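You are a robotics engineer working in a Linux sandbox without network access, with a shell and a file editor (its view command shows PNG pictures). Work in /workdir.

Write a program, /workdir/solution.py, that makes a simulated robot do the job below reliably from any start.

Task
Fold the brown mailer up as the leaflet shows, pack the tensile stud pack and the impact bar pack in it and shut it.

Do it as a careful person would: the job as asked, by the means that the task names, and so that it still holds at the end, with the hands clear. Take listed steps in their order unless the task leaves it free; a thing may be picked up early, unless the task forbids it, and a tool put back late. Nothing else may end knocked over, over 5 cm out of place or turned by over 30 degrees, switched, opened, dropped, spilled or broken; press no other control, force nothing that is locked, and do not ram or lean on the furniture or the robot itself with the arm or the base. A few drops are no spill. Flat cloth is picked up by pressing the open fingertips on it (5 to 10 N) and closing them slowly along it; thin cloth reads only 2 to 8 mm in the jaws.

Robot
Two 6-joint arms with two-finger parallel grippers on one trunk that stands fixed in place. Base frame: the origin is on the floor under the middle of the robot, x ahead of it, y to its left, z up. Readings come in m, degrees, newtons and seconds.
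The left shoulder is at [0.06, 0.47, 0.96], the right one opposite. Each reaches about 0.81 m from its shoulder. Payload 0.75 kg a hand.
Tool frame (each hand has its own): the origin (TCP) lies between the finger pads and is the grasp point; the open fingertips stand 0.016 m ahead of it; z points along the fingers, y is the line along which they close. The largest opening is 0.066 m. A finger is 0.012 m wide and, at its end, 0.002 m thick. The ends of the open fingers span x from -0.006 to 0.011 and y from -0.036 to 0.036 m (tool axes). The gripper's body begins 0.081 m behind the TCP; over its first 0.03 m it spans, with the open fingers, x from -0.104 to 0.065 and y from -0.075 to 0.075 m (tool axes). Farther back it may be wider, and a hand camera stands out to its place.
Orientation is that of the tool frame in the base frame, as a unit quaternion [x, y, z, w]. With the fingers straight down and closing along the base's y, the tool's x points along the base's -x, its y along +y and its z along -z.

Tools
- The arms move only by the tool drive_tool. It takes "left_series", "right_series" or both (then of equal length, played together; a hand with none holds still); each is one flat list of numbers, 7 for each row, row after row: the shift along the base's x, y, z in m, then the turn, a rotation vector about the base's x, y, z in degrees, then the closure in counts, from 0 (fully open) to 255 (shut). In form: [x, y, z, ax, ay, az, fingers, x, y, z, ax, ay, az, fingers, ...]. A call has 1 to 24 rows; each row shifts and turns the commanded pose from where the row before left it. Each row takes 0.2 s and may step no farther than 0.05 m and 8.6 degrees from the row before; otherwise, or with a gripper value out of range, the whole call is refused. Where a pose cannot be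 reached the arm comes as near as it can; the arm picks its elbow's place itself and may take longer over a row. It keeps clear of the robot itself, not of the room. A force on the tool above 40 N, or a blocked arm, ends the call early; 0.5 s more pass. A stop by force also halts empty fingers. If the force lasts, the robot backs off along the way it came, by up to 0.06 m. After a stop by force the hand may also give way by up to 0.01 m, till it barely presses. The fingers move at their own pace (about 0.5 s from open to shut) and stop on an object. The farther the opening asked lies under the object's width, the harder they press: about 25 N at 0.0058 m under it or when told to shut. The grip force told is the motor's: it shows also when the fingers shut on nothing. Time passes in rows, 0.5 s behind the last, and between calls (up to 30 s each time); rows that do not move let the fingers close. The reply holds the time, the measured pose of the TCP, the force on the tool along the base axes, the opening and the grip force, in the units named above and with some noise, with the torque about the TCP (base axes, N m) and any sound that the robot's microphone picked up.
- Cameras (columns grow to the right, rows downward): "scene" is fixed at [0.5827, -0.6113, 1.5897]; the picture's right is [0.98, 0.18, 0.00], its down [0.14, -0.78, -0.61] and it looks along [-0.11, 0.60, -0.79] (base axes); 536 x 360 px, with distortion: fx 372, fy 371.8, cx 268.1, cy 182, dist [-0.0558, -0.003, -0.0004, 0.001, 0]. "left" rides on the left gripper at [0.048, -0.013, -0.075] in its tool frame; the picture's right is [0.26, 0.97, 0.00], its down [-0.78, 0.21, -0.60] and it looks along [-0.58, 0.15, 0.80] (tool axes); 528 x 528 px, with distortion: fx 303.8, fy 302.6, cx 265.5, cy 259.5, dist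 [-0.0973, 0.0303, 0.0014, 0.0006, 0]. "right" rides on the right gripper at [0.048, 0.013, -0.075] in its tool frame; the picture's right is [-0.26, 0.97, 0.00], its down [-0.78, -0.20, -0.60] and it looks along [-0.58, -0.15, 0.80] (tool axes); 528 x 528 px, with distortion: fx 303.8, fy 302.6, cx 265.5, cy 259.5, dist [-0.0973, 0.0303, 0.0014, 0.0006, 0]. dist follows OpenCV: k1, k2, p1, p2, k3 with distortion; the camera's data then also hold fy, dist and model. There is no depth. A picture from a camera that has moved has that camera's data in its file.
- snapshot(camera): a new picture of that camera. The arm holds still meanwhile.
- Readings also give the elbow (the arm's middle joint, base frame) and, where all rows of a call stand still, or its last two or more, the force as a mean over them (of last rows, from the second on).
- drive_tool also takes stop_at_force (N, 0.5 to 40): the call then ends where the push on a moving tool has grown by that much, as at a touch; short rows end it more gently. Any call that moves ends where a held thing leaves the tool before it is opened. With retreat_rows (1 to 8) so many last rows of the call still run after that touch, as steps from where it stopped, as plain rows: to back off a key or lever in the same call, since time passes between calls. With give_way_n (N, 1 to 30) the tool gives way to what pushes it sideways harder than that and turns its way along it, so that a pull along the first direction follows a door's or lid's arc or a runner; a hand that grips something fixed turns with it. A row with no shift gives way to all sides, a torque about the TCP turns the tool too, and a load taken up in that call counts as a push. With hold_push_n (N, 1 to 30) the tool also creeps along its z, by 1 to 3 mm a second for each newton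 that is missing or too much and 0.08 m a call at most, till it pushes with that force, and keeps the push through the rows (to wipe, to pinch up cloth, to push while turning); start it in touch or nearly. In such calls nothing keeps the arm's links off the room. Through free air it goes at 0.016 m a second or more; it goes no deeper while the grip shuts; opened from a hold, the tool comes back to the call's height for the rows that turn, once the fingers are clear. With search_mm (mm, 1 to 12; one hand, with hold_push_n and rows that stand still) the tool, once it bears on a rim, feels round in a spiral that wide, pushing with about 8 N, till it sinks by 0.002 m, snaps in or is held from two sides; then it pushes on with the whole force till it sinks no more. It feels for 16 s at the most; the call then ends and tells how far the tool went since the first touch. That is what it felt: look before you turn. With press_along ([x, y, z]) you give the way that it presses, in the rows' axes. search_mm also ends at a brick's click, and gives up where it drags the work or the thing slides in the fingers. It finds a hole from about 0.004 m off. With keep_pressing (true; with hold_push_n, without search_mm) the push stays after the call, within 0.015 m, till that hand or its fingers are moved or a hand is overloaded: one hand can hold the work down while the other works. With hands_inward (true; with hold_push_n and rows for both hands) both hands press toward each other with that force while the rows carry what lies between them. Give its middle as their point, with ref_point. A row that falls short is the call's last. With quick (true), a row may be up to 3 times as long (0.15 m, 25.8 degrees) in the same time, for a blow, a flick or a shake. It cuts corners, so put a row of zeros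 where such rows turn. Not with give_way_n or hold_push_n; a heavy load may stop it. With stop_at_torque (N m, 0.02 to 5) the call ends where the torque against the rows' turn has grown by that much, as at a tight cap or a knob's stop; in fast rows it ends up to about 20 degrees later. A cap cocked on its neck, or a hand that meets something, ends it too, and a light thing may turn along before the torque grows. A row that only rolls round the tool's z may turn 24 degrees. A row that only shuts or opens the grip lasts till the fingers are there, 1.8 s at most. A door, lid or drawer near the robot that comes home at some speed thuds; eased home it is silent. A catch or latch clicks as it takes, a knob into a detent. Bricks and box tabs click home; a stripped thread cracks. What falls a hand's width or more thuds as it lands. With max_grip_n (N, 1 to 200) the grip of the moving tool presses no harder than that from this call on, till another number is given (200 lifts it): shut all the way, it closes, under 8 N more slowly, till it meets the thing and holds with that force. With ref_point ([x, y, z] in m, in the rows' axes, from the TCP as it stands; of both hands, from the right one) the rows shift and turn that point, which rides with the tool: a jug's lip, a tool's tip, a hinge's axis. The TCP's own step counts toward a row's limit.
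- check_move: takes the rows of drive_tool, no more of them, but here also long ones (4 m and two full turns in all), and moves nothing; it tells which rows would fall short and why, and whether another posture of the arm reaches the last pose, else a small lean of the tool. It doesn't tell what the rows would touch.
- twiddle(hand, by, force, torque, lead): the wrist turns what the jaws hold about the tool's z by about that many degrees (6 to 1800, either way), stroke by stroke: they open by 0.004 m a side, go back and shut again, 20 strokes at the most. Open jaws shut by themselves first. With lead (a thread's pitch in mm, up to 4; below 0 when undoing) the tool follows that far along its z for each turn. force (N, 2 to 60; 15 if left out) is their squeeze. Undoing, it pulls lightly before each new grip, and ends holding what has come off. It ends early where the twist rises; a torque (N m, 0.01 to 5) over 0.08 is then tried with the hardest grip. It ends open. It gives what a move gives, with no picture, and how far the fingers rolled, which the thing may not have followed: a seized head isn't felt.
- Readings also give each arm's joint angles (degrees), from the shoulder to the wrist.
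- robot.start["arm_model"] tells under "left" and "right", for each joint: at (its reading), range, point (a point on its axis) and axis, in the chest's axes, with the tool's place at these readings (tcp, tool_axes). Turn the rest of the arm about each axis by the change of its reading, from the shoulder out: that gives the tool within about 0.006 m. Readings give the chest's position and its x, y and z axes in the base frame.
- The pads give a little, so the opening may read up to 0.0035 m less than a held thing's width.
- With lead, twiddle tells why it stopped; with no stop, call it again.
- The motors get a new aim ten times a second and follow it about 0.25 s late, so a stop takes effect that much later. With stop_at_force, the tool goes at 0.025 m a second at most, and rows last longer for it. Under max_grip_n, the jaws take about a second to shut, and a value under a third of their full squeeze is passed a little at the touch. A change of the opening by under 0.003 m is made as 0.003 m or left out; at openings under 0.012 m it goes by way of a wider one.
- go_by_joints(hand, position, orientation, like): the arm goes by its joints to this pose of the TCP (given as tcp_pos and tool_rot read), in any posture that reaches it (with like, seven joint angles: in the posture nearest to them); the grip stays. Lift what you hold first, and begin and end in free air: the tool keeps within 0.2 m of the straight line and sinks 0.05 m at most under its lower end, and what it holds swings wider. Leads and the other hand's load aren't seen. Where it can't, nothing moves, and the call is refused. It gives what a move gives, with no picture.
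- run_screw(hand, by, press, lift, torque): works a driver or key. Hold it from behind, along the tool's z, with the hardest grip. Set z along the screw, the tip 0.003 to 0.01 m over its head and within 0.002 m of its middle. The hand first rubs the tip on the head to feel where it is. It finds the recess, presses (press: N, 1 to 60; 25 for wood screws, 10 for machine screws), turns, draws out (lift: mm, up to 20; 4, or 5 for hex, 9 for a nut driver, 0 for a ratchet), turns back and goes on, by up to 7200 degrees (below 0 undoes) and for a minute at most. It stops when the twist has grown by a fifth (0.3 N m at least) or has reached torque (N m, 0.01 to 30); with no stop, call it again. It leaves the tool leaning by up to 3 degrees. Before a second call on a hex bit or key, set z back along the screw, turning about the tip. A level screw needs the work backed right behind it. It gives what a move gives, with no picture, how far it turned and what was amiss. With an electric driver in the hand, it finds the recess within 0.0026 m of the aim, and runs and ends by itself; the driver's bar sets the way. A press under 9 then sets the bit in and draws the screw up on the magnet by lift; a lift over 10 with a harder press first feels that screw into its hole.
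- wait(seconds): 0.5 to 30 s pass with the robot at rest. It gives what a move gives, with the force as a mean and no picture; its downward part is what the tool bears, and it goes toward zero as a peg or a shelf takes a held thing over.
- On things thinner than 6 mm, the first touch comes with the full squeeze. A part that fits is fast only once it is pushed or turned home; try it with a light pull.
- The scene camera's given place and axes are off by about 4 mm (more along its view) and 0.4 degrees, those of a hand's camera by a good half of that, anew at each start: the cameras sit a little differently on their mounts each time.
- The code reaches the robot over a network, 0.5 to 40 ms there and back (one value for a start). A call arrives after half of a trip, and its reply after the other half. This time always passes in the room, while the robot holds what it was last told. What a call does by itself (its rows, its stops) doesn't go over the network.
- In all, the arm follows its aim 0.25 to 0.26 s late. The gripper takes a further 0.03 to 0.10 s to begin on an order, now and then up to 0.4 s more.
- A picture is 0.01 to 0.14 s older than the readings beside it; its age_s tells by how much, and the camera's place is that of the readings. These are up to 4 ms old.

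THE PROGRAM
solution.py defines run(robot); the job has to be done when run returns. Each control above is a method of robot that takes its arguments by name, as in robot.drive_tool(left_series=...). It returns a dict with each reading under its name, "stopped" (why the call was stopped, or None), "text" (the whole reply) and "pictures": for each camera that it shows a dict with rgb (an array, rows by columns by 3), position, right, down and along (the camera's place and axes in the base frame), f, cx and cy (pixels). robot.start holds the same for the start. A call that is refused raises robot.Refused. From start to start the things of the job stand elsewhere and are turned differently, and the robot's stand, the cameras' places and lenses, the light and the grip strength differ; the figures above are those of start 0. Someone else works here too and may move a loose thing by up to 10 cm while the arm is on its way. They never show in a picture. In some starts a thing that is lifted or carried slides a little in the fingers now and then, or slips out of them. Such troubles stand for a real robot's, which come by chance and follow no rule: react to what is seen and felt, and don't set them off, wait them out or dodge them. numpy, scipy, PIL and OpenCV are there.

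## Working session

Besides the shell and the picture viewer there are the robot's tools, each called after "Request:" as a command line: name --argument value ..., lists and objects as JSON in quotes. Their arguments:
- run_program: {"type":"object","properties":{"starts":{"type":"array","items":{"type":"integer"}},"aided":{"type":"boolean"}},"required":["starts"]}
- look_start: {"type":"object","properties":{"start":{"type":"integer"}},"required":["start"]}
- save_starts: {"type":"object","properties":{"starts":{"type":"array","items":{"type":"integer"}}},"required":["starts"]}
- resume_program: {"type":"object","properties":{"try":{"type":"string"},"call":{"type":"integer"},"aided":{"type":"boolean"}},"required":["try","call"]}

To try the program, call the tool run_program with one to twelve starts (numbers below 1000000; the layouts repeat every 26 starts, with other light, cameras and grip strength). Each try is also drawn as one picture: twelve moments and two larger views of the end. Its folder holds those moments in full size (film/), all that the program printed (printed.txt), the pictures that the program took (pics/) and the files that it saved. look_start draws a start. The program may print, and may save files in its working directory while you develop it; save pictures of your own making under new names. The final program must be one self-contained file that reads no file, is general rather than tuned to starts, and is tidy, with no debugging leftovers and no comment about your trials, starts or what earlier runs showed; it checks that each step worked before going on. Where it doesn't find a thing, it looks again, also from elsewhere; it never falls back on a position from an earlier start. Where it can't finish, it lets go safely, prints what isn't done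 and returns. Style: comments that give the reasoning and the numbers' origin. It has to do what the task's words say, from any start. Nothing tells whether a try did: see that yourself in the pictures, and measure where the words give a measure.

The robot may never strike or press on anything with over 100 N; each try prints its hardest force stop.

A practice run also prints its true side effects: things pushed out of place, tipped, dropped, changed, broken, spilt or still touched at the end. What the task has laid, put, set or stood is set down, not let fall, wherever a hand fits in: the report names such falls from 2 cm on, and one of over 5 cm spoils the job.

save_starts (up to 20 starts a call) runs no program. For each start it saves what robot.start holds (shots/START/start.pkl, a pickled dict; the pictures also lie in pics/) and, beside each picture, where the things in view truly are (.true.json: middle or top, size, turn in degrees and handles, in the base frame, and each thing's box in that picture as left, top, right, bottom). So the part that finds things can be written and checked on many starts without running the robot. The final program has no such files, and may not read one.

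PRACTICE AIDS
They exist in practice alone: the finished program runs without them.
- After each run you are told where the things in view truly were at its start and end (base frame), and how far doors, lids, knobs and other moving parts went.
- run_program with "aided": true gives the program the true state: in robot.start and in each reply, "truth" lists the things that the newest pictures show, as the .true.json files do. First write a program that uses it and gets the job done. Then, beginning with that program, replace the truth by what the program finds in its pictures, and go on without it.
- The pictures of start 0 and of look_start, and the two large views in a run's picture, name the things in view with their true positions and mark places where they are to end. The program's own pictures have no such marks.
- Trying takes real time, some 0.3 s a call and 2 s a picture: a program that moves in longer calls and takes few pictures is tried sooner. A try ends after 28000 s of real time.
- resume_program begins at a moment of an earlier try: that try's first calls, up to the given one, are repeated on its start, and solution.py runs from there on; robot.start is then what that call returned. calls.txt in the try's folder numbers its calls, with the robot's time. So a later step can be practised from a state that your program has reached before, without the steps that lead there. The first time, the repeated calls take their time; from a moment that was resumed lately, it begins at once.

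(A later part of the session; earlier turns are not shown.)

```bash
cd /workdir/dev; cat ops.py stage.py
```

```text
V=lambda *a:np.array(a,float); O=np.zeros(3); I4=np.eye(4)
def face(ang,name,u,v,off=THICK/2):
    """point on a panel's outer face, and the direction that folds it; u,v are the flat blank's coordinates"""
    T=panel_poses(I4,ang)[name]; return ap(T,[u,v,-off]),T[:3,2]
def low_corner(R,y):
    C=np.array([(x,y,16.) for x in(0,9.5)]); z=C@R[2]; return C[z<z.min()+.3].mean(0)
SIDES=[(d,f) for d in range(-45,46,9) for f in(1,-1)]; SIDECOST=np.array([(d/30)**2 for d,f in SIDES])
def jaws(p,out,lean,w,face=.5,low=False,**k):
    """jaws along out; face>0: the outer finger's pad, face<0: the inner finger's back"""
    R=[tilted(out,lean,d,f) for d,f in SIDES]; y=[f*np.sign(face)*(w/2+abs(face)) for d,f in SIDES]
    return At(p,R,w,[low_corner(r,v) if low else (4.5,v,16) for r,v in zip(R,y)],cost=SIDECOST,**k)
def volume(b,h,W): return swept(b.A[h],[(w.T,w.w) for w in W])
def ear_way(b,name,top=152,r=43,h=26):
    sx=1 if name[-1]=='R' else -1; sy=1 if name[0]=='b' else -1; wall='back' if sy>0 else 'front'; f0=b.ang[name]
    def at(t,gap=0,**k):
        ang={name:t}; p,n=face({**b.ang,**ang},name,sx*(94.9+r),sy*(61.5+h))
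        return At(p-n*gap,n=n,ang=ang,f=n*1.4*(gap==0),**k)
    g=14+.3*max(-f0,0); return [at(f0,g,back=60),at(f0,g,back=25),at(f0,g)]+[at(t,touch=(name,)) for t in np.r_[np.linspace(f0+12,top-6,8),top]]
def pinch_way(b,name,G,states,away,back=(65,35),w=36):
    """the hand rides on a panel through these hinge states; G holds the grasps (point, direction, cost) in the flat blank"""
    R=np.array([frame((*z,0),EZ*f) for p,z,c in G for f in(1,-1)]); P=np.repeat([(*p,0) for p,z,c in G],2,0); C=np.repeat([c for p,z,c in G],2)
    def at(ang,d=O,**k): T=panel_poses(I4,{**b.ang,**ang})[name]; return At(ap(T,P)+d,T[:3,:3]@R,ang=ang,cost=C/len(states),skip=(name,),**k)
    return [at(states[0],back=d,w=w) for d in(*back,0)]+[at(a,w=0) for a in states]+[at(states[-1],V(*e),back=d,w=14) for d,e in away]
def wing_way(b,k,l0,end=48):
    sx=1 if k=='R' else -1; w0=b.ang['wing'+k]
    G=[((sx*(87+r),120.6+u),(-sx*np.sin(np.radians(g)),-np.cos(np.radians(g))),((g-12)/15)**2+((r-32)/5)**2) for r,u in((28,83),(33,81),(38,79)) for g in range(0,50,5)]
    S=[(l0,w0),((l0-2)/2,w0),(-2,w0),(-2,15),(-2,30),(-1,45),(0,60),(0,75),(2,93),(14,93),(26,92),(38,91),(end,91)]
    return pinch_way(b,'wing'+k,G,[dict(lid=l,wingL=t,wingR=t) for l,t in S],((0,O),(28,O),(32,(sx*35,0,10)),(32,(sx*45,0,60))))
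def lid_way(b,x,u,angles,f=3,gap=12):
    def at(t,g=0,**k):
        ang={'lid':t}; p,n=face({**b.ang,**ang},'lid',x,120.6+u); return At(p-n*g,n=n,ang=ang,f=n*f*(g==0),cost=(1+ANY[:,:,2]@-n)*6,**k)
    return [at(angles[0],gap,back=50),at(angles[0],gap)]+[at(t,touch=('lid','tuck')) for t in angles]
def backstop_way(b,x=-5):
    """shut fingers behind the back wall: their flank overhangs its upper edge"""
    R=ANY[ANY[:,2,2]<-np.cos(np.radians(46))]; C=R@(CORNERS-TIP).T; D=R@np.array([(u,v,-1) for u in(-.42,.27) for v in(-.39,.39)]).T; z=40
    y=np.minimum(C[:,1],C[:,1]+D[:,1]*(59-z-C[:,2])/np.maximum(D[:,2],.2)).min(1); p=np.c_[x+0*y,62.9-y,z+0*y]
    return [At(p+d,R,cost=((y+10)/5)**2,touch=t) for d,t in(((0,14,60),()),((0,12,0),()),((0,-1,0),('back','lid')))]
def tuck_way(b,k,top=92):
    sx=1 if k=='R' else -1; l=b.ang['lid']; t0=b.ang['tuck']
    G=[((sx*67,240.1+r),(-sx*np.cos(np.radians(g)),-np.sin(np.radians(g))),((r-27)/5)**2+(g/20)**2) for r in(23,27,31) for g in range(-15,36,5)]
    return pinch_way(b,'tuck',G,[dict(lid=l,tuck=t) for t in np.linspace(t0,top,7)]+[dict(lid=l,tuck=t) for t in(top-18,top-36)],((0,O),(28,O),(45,(0,0,10)),(45,(0,-10,60))),w=22)
def corner_way(b,sx,d=28,w=42,x=0):
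    """open jaws across the lid's front corner: one finger on the tuck, one over the lid"""
    l0,t0=b.ang['lid'],b.ang['tuck']; S=[(a,f) for a in range(0,41,5) for f in(1,-1)]
    def at(l,t,g,off=0,**k):
        ang=dict(lid=l,tuck=t); A={**b.ang,**ang}; p,n=face(A,'tuck',x,240.1+d,1.4+off); q,m=face(A,'lid',x,240.1,1.4+g); h=(p-q)@m; y=(-h*m+np.sqrt(w*w-h*h)*np.cross(EX,m)*-1*-1*np.sign(np.cross(EX,m)[1]))/w
        z=np.cross(EX,y); z*=np.sign(z@m); R=[frame(z-sx*EX*np.tan(np.radians(a)),y*f) for a,f in S]
        pt=[(4.5 if a==0 else 9.5*(r[:,0]@z>0),-f*w/2,16) for r,(a,f) in zip(R,S)]
        return At(p,R,w,pt,ang=ang,cost=[(a/25)**2 for a,f in S],f=(n*np.interp(t-t0,[0,45],[0,5.5])+m*np.interp(l-l0,[4,20],[0,1.5]))*(off==0),skip=('lid','tuck'),**k)
    return [at(l0,t0,10,8,back=50),at(l0,t0,10,8)]+[at(l0+dl,t,g) for dl,t,g in((0,t0+10,8),(2,(t0+100)/2+5,6),(3,100,4),(3,114,2))]+[at(l,t,0) for l,t in((59,114),(66,113),(73,108))]
def hold_way(b,spots,lean=45,**k):
    tilt=np.degrees(np.arccos(-ANY[:,2,2])); i=tilt<lean+1
    R=np.tile(ANY[i],(len(spots),1,1)); p=np.repeat([(x,y,1.4) for x,y,*_ in spots],i.sum(),0); c=np.concatenate([(tilt[i]/30)**2+sum(s[2:]) for s in spots])
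    return [At(p,R,n=-EZ,cost=c,back=z,**k) for z in(70,30,0)]
class Edge:
    """a free edge of the flat blank: its point e, outward direction, the hinge that it turns about, the lift's angle and forces"""
    def __init__(s,e,out,c,axis,top,fn,ft,names,fade=((25,50),(1,.6))): s.fade=fade; s.e=V(*e,-1.4); s.out=out; s.c=V(*c,-1.4); s.axis=axis; s.top=top; s.fn=fn; s.ft=ft; s.names=names
    def X(s,t,shift=O): return about(s.c+shift,s.axis*t)
LID=('back','lid','tuck','wingL','wingR')
def back_edge(): return Edge((-112,224.8),hor(109.6),(0,66),EX,39,1.8,6.2,LID,((28,39),(1,.9)))
def front_edge(x): return Edge((x,-120.4),-EY,(0,-61.5),-EX,51,3.4,10,('front',))
def side_edge(k):
    sx=1 if k=='R' else -1; return Edge((sx*221.7,0),sx*EX,(sx*157.4,0),-sx*EY,51,2.2,9,('outer'+k,'top'+k,'inner'+k))
def pry_way(E):
    J=lambda p,**k:jaws(p,E.out,8,66,1,True,skip=E.names,**k)
    return [J(E.e+EZ*70),J(E.e-E.out*6+EZ*9),J(E.e+E.out*6),J(ap(E.X(E.top),E.e))]
OVER=((139,6),(144,9))
def press_force(t,f,out,down): return unit(arc(O,1-down,t+90,out)-down*EZ)*f
def front_way(b,x,t0):
    c=V(x,-61.5,0); out=-EY; e=arc(c,58.9,t0,out,off=1.4); p=V(x,e[1]-6,max(e[2]-9,2)); J=lambda p,l,w,t,**k:jaws(p,out,l,w,.5,True,ang={'front':t},skip=('front',),**k)
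    S=[J(p+EZ*70,14,62,t0),J(p,14,62,t0)]
    for t,l,w,m,d in((t0+5,15,62,9,0),(35,17,60,9,0),(50,20,56,9,0),(65,20,50,10,.2),(80,20,44,11,.5),(95,20,36,12.5,.6),(110,20,28,14,.6),(122,18,20,15,.6),(133,15,14,15.5,.5)):
        S.append(J(arc(c-EX*max(t-80,0)/7,58.9,t,out,off=1.4)-arc(O,m,max(90-l,t),out),l,w,t,f=arc(O,np.interp(t,[30,110],[3.6,5.2]),max(t,40)+90,out)-arc(O,5*d,t,out)-EX*2*d))
    S+=[J(arc(c-EX*8,44,t,out,off=1.4),14,14,t,f=press_force(t,f,out,.5)) for t,f in OVER]
    for k in S: k.cost=((np.degrees(np.arcsin(-k.R[:,0,2]))-32)/30)**2
    return S
def back_way(b,ang):
    E=back_edge(); x=-35; c=V(x,61.5,0); e=ap(panel_poses(I4,ang)['wingL'],E.e); b0,l0=ang['back'],ang['lid']
    J=lambda p,l,t,d,o=E.out,**k:jaws(p,o,l,0,-2,True,ang={'back':t,'lid':l0+d},touch=LID,**k); p=e-EZ*min(14,e[2]-1)
    S=[J(p+E.out*8+EZ*70,24,b0,0),J(p+E.out*8,24,b0,0)]
    for t,d in((b0+2,2),(b0+11,8),(28,12),(44,12),(60,12),(76,12)):
        X=panel_poses(I4,{'back':t,'lid':l0+d})['wingL']; th=t+l0+d; l=np.interp(th,[30,60,95],[24,26,35]); o=unit(E.out+(EY-E.out)*np.interp(th,[45,90],[0,1]))
        S.append(J(ap(X,E.e-E.out*2)-arc(O,16,max(110-l,th),EY),l,t,d,o,f=X[:3,:3]@(-E.out*np.interp(th,[25,50],[1.5,0])+EZ*1.6)))
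    S+=[J(arc(c-EX*30,100,93,EY,off=1.4),45,88,8,EY,f=-EY*2.5)]+[J(arc(c,49,t,EY,off=1.4),l,t,d-l0,EY,f=arc(O,f,t+90,EY)) for t,l,d,f in((92,45,0,4.5),(105,45,0,5),(120,44,-5,6.5),(132,42,-22,9))]
    S+=[J(arc(c,49,t,EY,off=1.4),42,t,104-t-l0,EY,f=press_force(t,f+3,EY,.5)) for t,f in OVER]
    return S+[jaws(c+p,EY,l,0,-2,True,skip=LID) for p,l in(((0,-25,45),42),((0,5,52),45),((-20,30,110),40),((-60,30,190),30))]
HULL=np.array([(c[0]+x*c[3],c[1]+y*c[4],c[2]+z*c[5]) for c in BOXES for x in(-1,1) for y in(-1,1) for z in(-1,1)])
def lid_stop(at):
    """how well the hand stops the lid while the back wall goes over"""
    P=HULL@np.swapaxes(at.R,1,2)+at.T[:,None,:3,3]-arc((0,61.5,0),59.1,144,EY); d=np.hypot(P[...,1],P[...,2])
    a=np.where((abs(P[...,0])<80)&(d<165),np.degrees(np.arctan2(P[...,2],P[...,1])),150); i=a.argmin(1); k=np.arange(len(i))
    return ((a[k,i]-104)/7)**2+(np.maximum(100-d[k,i],0)/10)**2
class Side:
    """one double side wall as a chain of three hinges"""
    def __init__(s,k): s.k=k; s.sx=1 if k=='R' else -1; s.out=s.sx*EX; s.names=('outer'+k,'top'+k,'inner'+k); s.C=s.out*98.3
    def at(s,o,t,i,d,off=1.4): return arc(s.C+arc(O,59.1,o,s.out)+arc(O,6.7,o+t,s.out),d,o+t+i,s.out,off=off)
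    def tip(s,o,t,i,lean,m): return s.at(o,t,i,57.6)-arc(O,m,max(110-lean,o+t+i),s.out)
    def J(s,p,l,w,face=-2,**k): return jaws(p,s.out,l,w,face,skip=s.names+('fear'+s.k,'bear'+s.k),**k)
    def lift(s,ang):
        o0,t0,i0=[ang[n] for n in s.names]; out=s.out; p=s.tip(o0,t0,i0,35,15); p[2]=max(p[2],1); S=[s.J(p+out*8+EZ*70,35,0),s.J(p+out*8,35,0),s.J(p,35,0,f=-out*1.5)]
        for o,l,m in((12,38,15),(27,42,16),(45,44,18),(60,42,20),(75,38,22),(90,34,24)):
            S.append(s.J(s.tip(o,t0+8,i0+8,l,m),l,0,f=arc(O,1.4,o+t0+i0+106,out)))
        return S
    def roll(s,ang):
        o0,t0,i0=[ang[n] for n in s.names]; out=s.out; p=s.tip(o0,t0,i0,38,38)+out*16; S=[s.J(p+arc(O,70,62,out),38,0),s.J(p,38,0)]; i=i0+12
        for o,l,w in((o0+8,38,0),((o0+96)/2,36,0),(88,34,10)): S.append(s.J(s.tip(o,t0+6,i0+6,l,39),l,w,f=arc(O,2,o+t0+i0+125,out)))
        for t,l,w in((18,32,18),(35,28,26),(55,24,34),(72,20,38)): S.append(s.J(s.at(92,t,i,18),l,w,f=arc(O,4.5,92+t+i+90+max(60-t,0)/2,out)))
        return S+[s.J(out*x+EZ*z,l,w,-.1,f=-EZ*f) for x,z,l,w,f in((72,46,14,36,4),(69,35,8,36,3),(67,23,3,36,2),(66,10,0,36,1))]
def brace_way(sx):
    """open fingers laid across the sloping tops of both ears of one side"""
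    out=sx*EX; S=[(l,d,f) for l in(48,54,60) for d in(0,) for f in(1,-1)]; R=[frame(-out*np.sin(np.radians(l))-EZ*np.cos(np.radians(l)),EY*f) for l,d,f in S]
    pt=[(14.3,0,0) if r[2,0]<0 else (-7.2,0,0) for r in R]; N=('fear'+'LR'[sx>0],'bear'+'LR'[sx>0])
    return [At(out*94.9+EZ*z,R,w,pt,cost=[(l-54)**2/36 for l,d,f in S],skip=N,f=-EZ*f) for z,w,f in((130,60,0),(72,60,0),(62,60,5),(55,44,8),(50,28,10),(45,12,12))]
class Hand:
    def __init__(s,b,h): s.b=b; s.h=h; s.a=b.A[h]; s.names=()
    def T(s,p,R=None): R=s.R if R is None else R; return s.b.B0@pose(R,np.asarray(p,float)-R@s.a.pt)
    @property
    def p(s): return s.b.tip(s.h)
    @property
    def R(s): return (inv(s.b.B0)@s.a.goal)[:3,:3]
    @property
    def aim(s): return ap(inv(s.b.B0)@s.a.goal,s.a.pt)
    @property
    def F(s): return s.b.B0[:3,:3].T@s.a.force
    @property
    def other(s): return Hand(s.b,OTHER[s.h])
    def go(s,*W,**k): return s.b.go(**{s.h:list(W)},**k)
    def to(s,p,f=None,w=None,v=40,free=False,**k): return s.go((s.T(p),f,w),v=v,free=free,**k)
    def say(s,t,snap=False):
        if snap: s.b.snap('scene')
        s.b.say(t+f' w={s.a.w:.0f}',*s.names,hands=[s.h])
    def plan(s,S,tag='',**k): return plan(s.b,s.h,S,tag,**k)
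    def follow(s,W,v=50,w=30,free=False,loaded=True,**k):
        s.a.pt=W[-1].pt; return s.go(*[(x.T,x.f*loaded,x.w) for x in W],v=v,w=w,free=free,**k)
    def arrive(s,W):
        s.a.pt=W[0].pt; travel(s.b,s.h,W[0].T,W[0].w)
        if len(W)>1: s.follow(W[1:],80,free=True); s.b.settle(s.h)
    def trace(s,W,fmax=10,gain=.8,v=40,w=25,tag='',snap=(),x=O):
        """the load that the model lacks is learnt from the joints' deflection"""
        for i,k in enumerate(W):
            t=k.f+x; t=t*min(1,fmax/(np.linalg.norm(t)+1e-9)); s.a.pt=k.pt
            s.go((k.T,t,k.w),v=v,w=w,free=False); x=t-k.f+gain*(s.F-t)
            if tag: s.say(f'{tag}{i}',i in snap)
        return x
    def leave(s,d=None):
        if s.b.holder and s.b.holder[0]==s.h: s.b.holder=None
        d=-70*s.R[:,2] if d is None else V(*d); s.go((s.T(s.aim),O,None),s.T(s.aim+unit(d)*15),s.T(s.aim+d),v=80)
    def home(s): travel(s.b,s.h,PARK[s.h])
    def hold(s,spots,avoid,f=16,extra=(),cost=None,**k):
        S=hold_way(s.b,spots,**k)
        if cost: S[-1].cost=S[-1].cost+cost(S[-1])
        s.press(s.plan(S,'hold',avoid=avoid,extra=extra,same=True),f)
    def press(s,W,f):
        s.arrive(W[:2]); p=W[-1].p; s.to(p+EZ*6,free=True,v=60); s.b.settle(s.h); s.to(p,v=25); s.to(p,f=-EZ*f,hold=1); s.b.holder=(s.h,f); s.say('hold')
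    def dwell(s,t=20): s.b.take(s.b.r.wait(seconds=t))
    def pry(s,W,E):
        """friction lift: open jaws, the outer finger's pad on the edge"""
        s.arrive(W[:2]); e=E.e.copy(); out=E.out; ok=False
        s.to(e-out*6+EZ*2.8,f=(0,0,-2),v=20,hold=1); e[2]=s.p[2]-2.8; s.say('top'); s.go((s.T(e-out*6+EZ*7),O,None),v=30,free=False)
        for k in range(5):
            s.to(e+out*6+EZ*7,f=O,v=50); s.to(e+out*6,f=(0,0,-4),v=15,hold=1)
            if s.p[2]>e[2]+1.9: s.say('landed high'); s.to(e+out*6+EZ*7,f=O); e=e+out*5; continue
            s.to(e-out*1.5,f=-out*E.ft-EZ*4,v=15,hold=1)
            for _ in range(3):
                if -s.F@out>E.ft*.6: break
                s.to(s.p-out*2,v=15,hold=1)
            p=s.p; s.to(p,f=-out*E.ft-EZ*3); s.say('push'); X=lambda t:E.X(t,p-E.e); e=e+out*((p-e)@out)
            s.go(*[(s.T(ap(X(t),p)),X(t)[:3,:3]@(-out*E.ft*np.interp(t,*E.fade)+EZ*E.fn*min(1,t/14)),None) for t in np.linspace(E.top/13,E.top,6)],v=45,free=False); s.say('pry')
            ok=-s.F@out>1.3
            s.go(*[(s.T(ap(X(t),p+out*d)),O,None) for d,t in((3,E.top-5),(12,E.top*.6))],v=40,free=False)
            if ok: break
        s.leave((0,0,70)); s.say('pried',True); return ok
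    def overfold(s,c,out,goal,f):
        """press the wall on till the fingertip shows the angle, and let the crease set"""
        for k in range(7):
            d=s.p-c; t=np.degrees(np.arctan2(d[2],d@out))-.7; s.say(f'over {t:.1f} f {f:.0f}')
            if t>goal-2.5 or f>=21: break
            f=min(21,f+np.clip((goal-t)*.5,1.5,4)); t=min(t+5,goal); s.to(arc(c,np.hypot(d@out,d[2]),t+.7,out),f=press_force(t,f,out,.45),v=15,hold=2)
        s.to(s.p,f=press_force(t,f*.85,out,.45)); s.dwell(25); d=s.p-c; s.say(f'held {np.degrees(np.arctan2(d[2],d@out))-.7:.1f}',True)
    def back(s):
        b=s.b; s.names=('back','lid','bearL'); E=back_edge(); P=s.plan(pry_way(E),'pry',avoid=(),same=True); W=s.plan(back_way(b,dict(back=7,lid=1)),'back',avoid=())
        s.other.hold([(-20+dx,y,abs(dx)/30+(y+40)/25) for dx in(0,30,60) for y in(-48,-32,-16)],volume(b,s.h,P+W[:-4]),20,cost=lid_stop,lean=54)
        s.pry(P,E); b.mark('priedB'); need(b.ang['lid']+b.ang['back']>3); W=s.plan(back_way(b,b.ang),'back')
        s.arrive(W[:2]); s.follow(W[2:5],v=50); s.say('lift'); s.follow(W[5:8],v=80); s.say('up'); s.follow(W[8:10],v=70); s.follow(W[10:-4],v=30); s.overfold(V(W[-5].p[0],61.5,0),EY,146,13)
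        s.follow(W[-4:-2],v=60); s.follow(W[-2:],v=100,free=True); s.other.leave(); s.home(); s.say('end',True)
    def front(s):
        b=s.b; s.names=('front','fearR'); o=s.other; options=[]
        for x,lean in((50,36),(70,36),(35,27),(60,18),(25,45)):
            S=pry_way(front_edge(x)); S[0].cost=S[0].cost+((np.degrees(np.arcsin(-S[0].R[:,0,2]))-lean)/4)**2; P=s.plan(S,avoid=(),same=True,strict=False); c=b.last
            H=o.plan(hold_way(b,[(x-dx,y,dx/40) for dx in(25,42) for y in(0,20,35)]),avoid=volume(b,s.h,P),same=True,strict=False); options.append((c+b.last,x,P,H))
            if c+b.last<25: break
        c,x,P,H=min(options,key=lambda t:t[0]); log('front pry',[round(t[0]) for t in options]); need(c<100)
        o.press(H,21); s.pry(P,front_edge(x)); o.leave(); b.mark('pried'); need(b.ang['front']>8); x=78
        W=s.plan(front_way(b,x,b.ang['front']),'front',avoid=())
        o.hold([(xx,y,abs(xx-x+60)/15) for xx in(0,-20,-40,-60) for y in(12,28)],volume(b,s.h,W),21,extra=[card(b.B0,{**b.ang,'front':t},('front','fearL')) for t in(125,150)])
        s.arrive(W[:2]); s.follow(W[2:7]); s.say('up'); s.follow(W[7:-2],v=35); s.say('over'); s.follow(W[-2:],v=25); s.overfold(V(x-8,-61.5,0),-EY,156,9)
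        s.follow(W[-3:-9:-1],loaded=False); s.leave((0,-10,70)); s.say('end',True); o.leave()
    def ear(s,name,W):
        s.names=(name,'back' if name[0]=='b' else 'front'); s.arrive(W[:3]); s.follow(W[3:-3],v=60); s.trace(W[-3:],fmax=4,tag=name); s.dwell(); s.say('held',True)
        s.follow(W[-2:-7:-1],v=70,loaded=False); s.leave(); s.say('end',True)
    def ears(s):
        b=s.b; k=s.h[0].upper(); sx=1 if k=='R' else -1; N=('bear'+k,'fear'+k); W=[]; a0=dict(b.ang)
        for n in N: W.append(s.plan(ear_way(b,n),n,avoid=())); b.ang[n]=90
        b.ang=a0; s.home(); s.other.hold([(-sx*x,0,(x-30)/30) for x in(30,50,70)],volume(b,s.h,W[0]+W[1]),12)
        s.ear(N[0],W[0]); s.ear(N[1],s.plan(ear_way(b,N[1]),N[1]))
    def side(s,brace):
        b=s.b; D=Side(s.h[0].upper()); o=s.other; out=D.out; s.names=D.names+('front','back'); E=side_edge(D.k)
        P=s.plan(pry_way(E),'pry',same=True,avoid=()); W=s.plan(D.lift(dict(zip(D.names,(0,2,16)))),'lift',avoid=())
        if not brace: W+=s.plan(D.roll(dict(zip(D.names,(42,3,18)))),'roll',avoid=())
        o.hold([(-D.sx*x,0,x/30) for x in(0,25,50,65)],volume(b,s.h,P+W),18)
        need(s.pry(P,E)); W=s.plan(D.lift(b.ang),'lift'); s.arrive(W[:2]); s.follow(W[2:],v=50); s.say('lift'); s.follow(W[-2:-6:-1],loaded=False,v=60); s.leave((30*D.sx,0,60)); s.say('rest',True)
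        if brace:
            o.leave(); W=o.plan(brace_way(-D.sx),'brace',same=True); o.arrive(W[:2]); o.follow(W[2:],v=12,hold=2); s.say('braced',True)
        b.mark('up'+D.k); W=s.plan(D.roll(b.ang),'roll'); s.arrive(W[:2]); s.follow(W[2:-5],v=35,w=15); s.say('top'); s.follow(W[-5:],v=25,w=15); s.say('down')
        s.a.pt=TIP; s.to(out*85+EZ*11,f=O,w=32,v=20); o.leave((0,0,40)); b.mark('half'+D.k); b.clicks=0
        for k in range(3):
            s.to(out*92+EZ*11,f=O,w=20,v=20,hold=2); s.say('half')
            for _ in range(3):
                if not s.to(out*95+EZ*11,w=5,v=20,hold=5)['stopped']: break
            s.say('shut'); b.grip(s.h,cnt(38),4); s.to(s.p+EZ*70,v=60,free=True); s.say('out'); b.grip(s.h,255,4)
            s.to(out*94.5+EZ*68,free=True); b.settle(s.h); s.to(out*94.5+EZ*61,v=15); s.to(out*94+EZ*60.5,f=-EZ*12,hold=3); s.say('press'); s.leave((0,0,30))
            if b.clicks: break
            s.to(out*88+EZ*80,w=40); s.to(out*88+EZ*11)
        s.say('end',True); s.home(); o.home()
def shift(b,target,n=9):
    B=b.B0; H={h:Hand(b,h) for h in HANDS}; k=int(max(np.linalg.norm(ap(target,(x,0,0))-ap(B,(x,0,0))) for x in(-128,128))/25)+1
    Bs=[interp(B,target,u) for u in np.linspace(0,1,k+1)]; W={}; avoid=()
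    for h,sx in(('left',-1),('right',1)):
        spots=[(sx*x,y,abs(x-128)/30+abs(y)/40) for x in(30,70,128,185) for y in(-30,0,30)]; at=lambda X,i:hold_way(b,spots,B=X)[i]
        W[h]=plan(b,h,[at(B,0),at(B,2),at(Bs[k//2],2),at(target,2),at(target,0)],'shift',avoid=avoid,same=True); avoid=swept(b.A[h],[(w.T,0) for w in W[h][:2]])
    G={}; P={}
    for h,s in H.items():
        s.arrive(W[h][:1]); P[h]=p=W[h][1].p; s.to(p+EZ*6,free=True,v=70); b.settle(h); s.to(p,v=25); s.to(p,f=(0,0,-n),hold=1); G[h]=inv(B)@s.T((*p[:2],s.p[2]))
    x={h:np.zeros(3) for h in H}
    for X0,X in zip(Bs,Bs[1:]):
        W={}
        for h,s in H.items():
            d=B[:3,:3].T@(ap(X,P[h])-ap(X0,P[h])); f=.35*n*d/max(np.linalg.norm(d),4)+x[h]-EZ*n
            W[h]=[(interp(X0,X,.15)@G[h],f,None),(X@G[h],f,None)]
        b.go(**W,v=40,free=False)
        for h,s in H.items(): x[h]=np.clip(x[h]+.5*(s.F-B[:3,:3].T@s.a.f)*[1,1,0],-2,2)
    b.say('shift')
    for h,s in H.items(): s.a.qd=s.a.q.copy()
    b.go(**{h:[(s.a.goal,(0,0,-n),None),(s.a.goal,(0,0,0),None),s.a.goal@pose(p=[0,0,-15]),s.a.goal@pose(p=[0,0,-70])] for h,s in H.items()},v=80)
    b.snap('scene'); b.B0=b.B(); D=inv(target)@b.B0; log('shifted',D[:2,3],rv(D[:3,:3])[2])
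def surroundings(b,mat,board):
    b.mat=mat; b.board=board
    b.things={'leaflet':(mat@pose(rot([-25,0,0]),[0,247,0])@pose(p=[0,50,148]),V(300,50,150)),'board':(board,V(75,100,13))}
def run(robot):
    try: main(robot)
    except (Stop,RuntimeError): import traceback; log('STOPPED',*[l.strip()[-70:] for l in traceback.format_exc().split('\n') if 'line' in l or 'Error' in l][2:])
def need(c):
    if not c: raise Stop()
def over(v,lo,hi): return np.maximum(np.maximum(lo-v,v-hi),0)
STAGE=dict(via=lambda x,y,a:(over(x,260,395)/10)**2+(over(y,10,200)/10)**2,
    back=lambda x,y,a:(over(x,240,385)/10)**2+(over(y,10,235)/10)**2+(over(a,-66,-8)/3)**2,
    front=lambda x,y,a:(over(x-2.5*np.maximum(-62-a,0),325,410)/5)**2+(over(y,20,130)/10)**2+(over(a,-87,-50)/2)**2+(over(x,0,400)/10)**2,
    sides=lambda x,y,a:(over(x,345,385)/10)**2+(over(y,25,120)/10)**2+(over(a,-94,-85)/2)**2,
    close=lambda x,y,a:(over(x,365,385)/12)**2+(over(y,35,62)/10)**2+(over(a,-88,-80)/3)**2)
def footprint(ang):
    T=panel_poses(I4,ang); P=np.vstack([ap(T[n],panel_points(PANELS[n]['poly'],18.,999.)) for n in NAMES]); return P[P[:,2]<25]*[1,1,0]
def laid(X,P):
    c,s=np.cos(np.radians(X[:,2:])),np.sin(np.radians(X[:,2:])); return np.stack([X[:,:1]+c*P[:,0]-s*P[:,1],X[:,1:2]+s*P[:,0]+c*P[:,1],0*c*P[:,0]+750],-1)
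def board_gap(b,X,P): return gap_box(laid(X,P),*b.things['board'],0).min(1)
def pose_cost(b,X,stage):
    """how badly the mailer lies at X (rows of x, y, yaw) for a stage"""
    on_mat=lambda *P:ap(inv(b.mat),laid(X,V(*P)))[...,:2]; c=STAGE[stage](*X.T)
    c=c+(over(on_mat((98,-61),(-98,-61))[...,1].min(1),-265,999)/15)**2+(over(on_mat((60,0),(-60,0))[...,1].min(1),-215,999)/10)**2+(over(abs(on_mat((0,0))[:,0]).max(1),0,160)/25)**2
    rim=lambda *P:(abs(abs(on_mat(*P)).max(2)-193)<11).sum(1)*1.5
    if stage=='back': c=c+(over(on_mat((-112,225))[:,0,1],-999,135)/5)**2
    else: c=c+(over(on_mat((-137,140),(137,140))[...,1].max(1),-999,170)/10)**2
    if stage=='front': c=c+rim((50,-120))+(over(board_gap(b,X,V((50,-135))),25,999)/8)**2
    if stage=='sides': c=c+rim((222,0),(-222,0))+(over(board_gap(b,X,V((235,0))),30,999)/10)**2
    return c
LOW,STEP,SIZE=V(235,5,-98),V(10,10,4),(18,24,23)
def choose_pose(b,stages):
    """where the mailer should lie for the first of these stages (and the later ones, if that costs little), and the way there"""
    X0=V(*b.B0[:2,3],yaw_of(b.B0)); P=footprint(b.ang); X=LOW+STEP*np.indices(SIZE).reshape(3,-1).T; gap0=board_gap(b,X0[None],P)[0]
    gap=np.concatenate([board_gap(b,x,P) for x in np.array_split(X,20)]); least=min(gap0-1.5,10)
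    cost=lambda X:pose_cost(b,X,stages[0])+sum(np.minimum(pose_cost(b,X,s),2)*.6 for s in stages[1:])
    far=lambda A,B:np.linalg.norm((A-B)*[1,1,2.5],axis=-1); c=cost(X)+(over(gap,20,999)/8)**2+100*(gap<5)+2+far(X,X0)/150; stay=cost(X0[None])[0]+(over(gap0,12,999)/8)**2
    def clear(A,B):
        Q=A+(B-A)*np.linspace(.1,1,10)[:,None,None]; return ndimage.map_coordinates(gap.reshape(SIZE),np.moveaxis((Q-LOW)/STEP,-1,0),order=1,mode='nearest').min(0)>=least
    M=X[clear(X0,X)&(pose_cost(b,X,'via')<2)]
    for i in np.argsort(c)[:300]:
        if c[i]>=stay: break
        if clear(X0,X[i][None])[0]: return [place(*X[i])]
        via=M[clear(M,X[i])]
        if len(via): return [place(*via[(far(via,X0)+far(via,X[i])).argmin()]),place(*X[i])]
    return []
```

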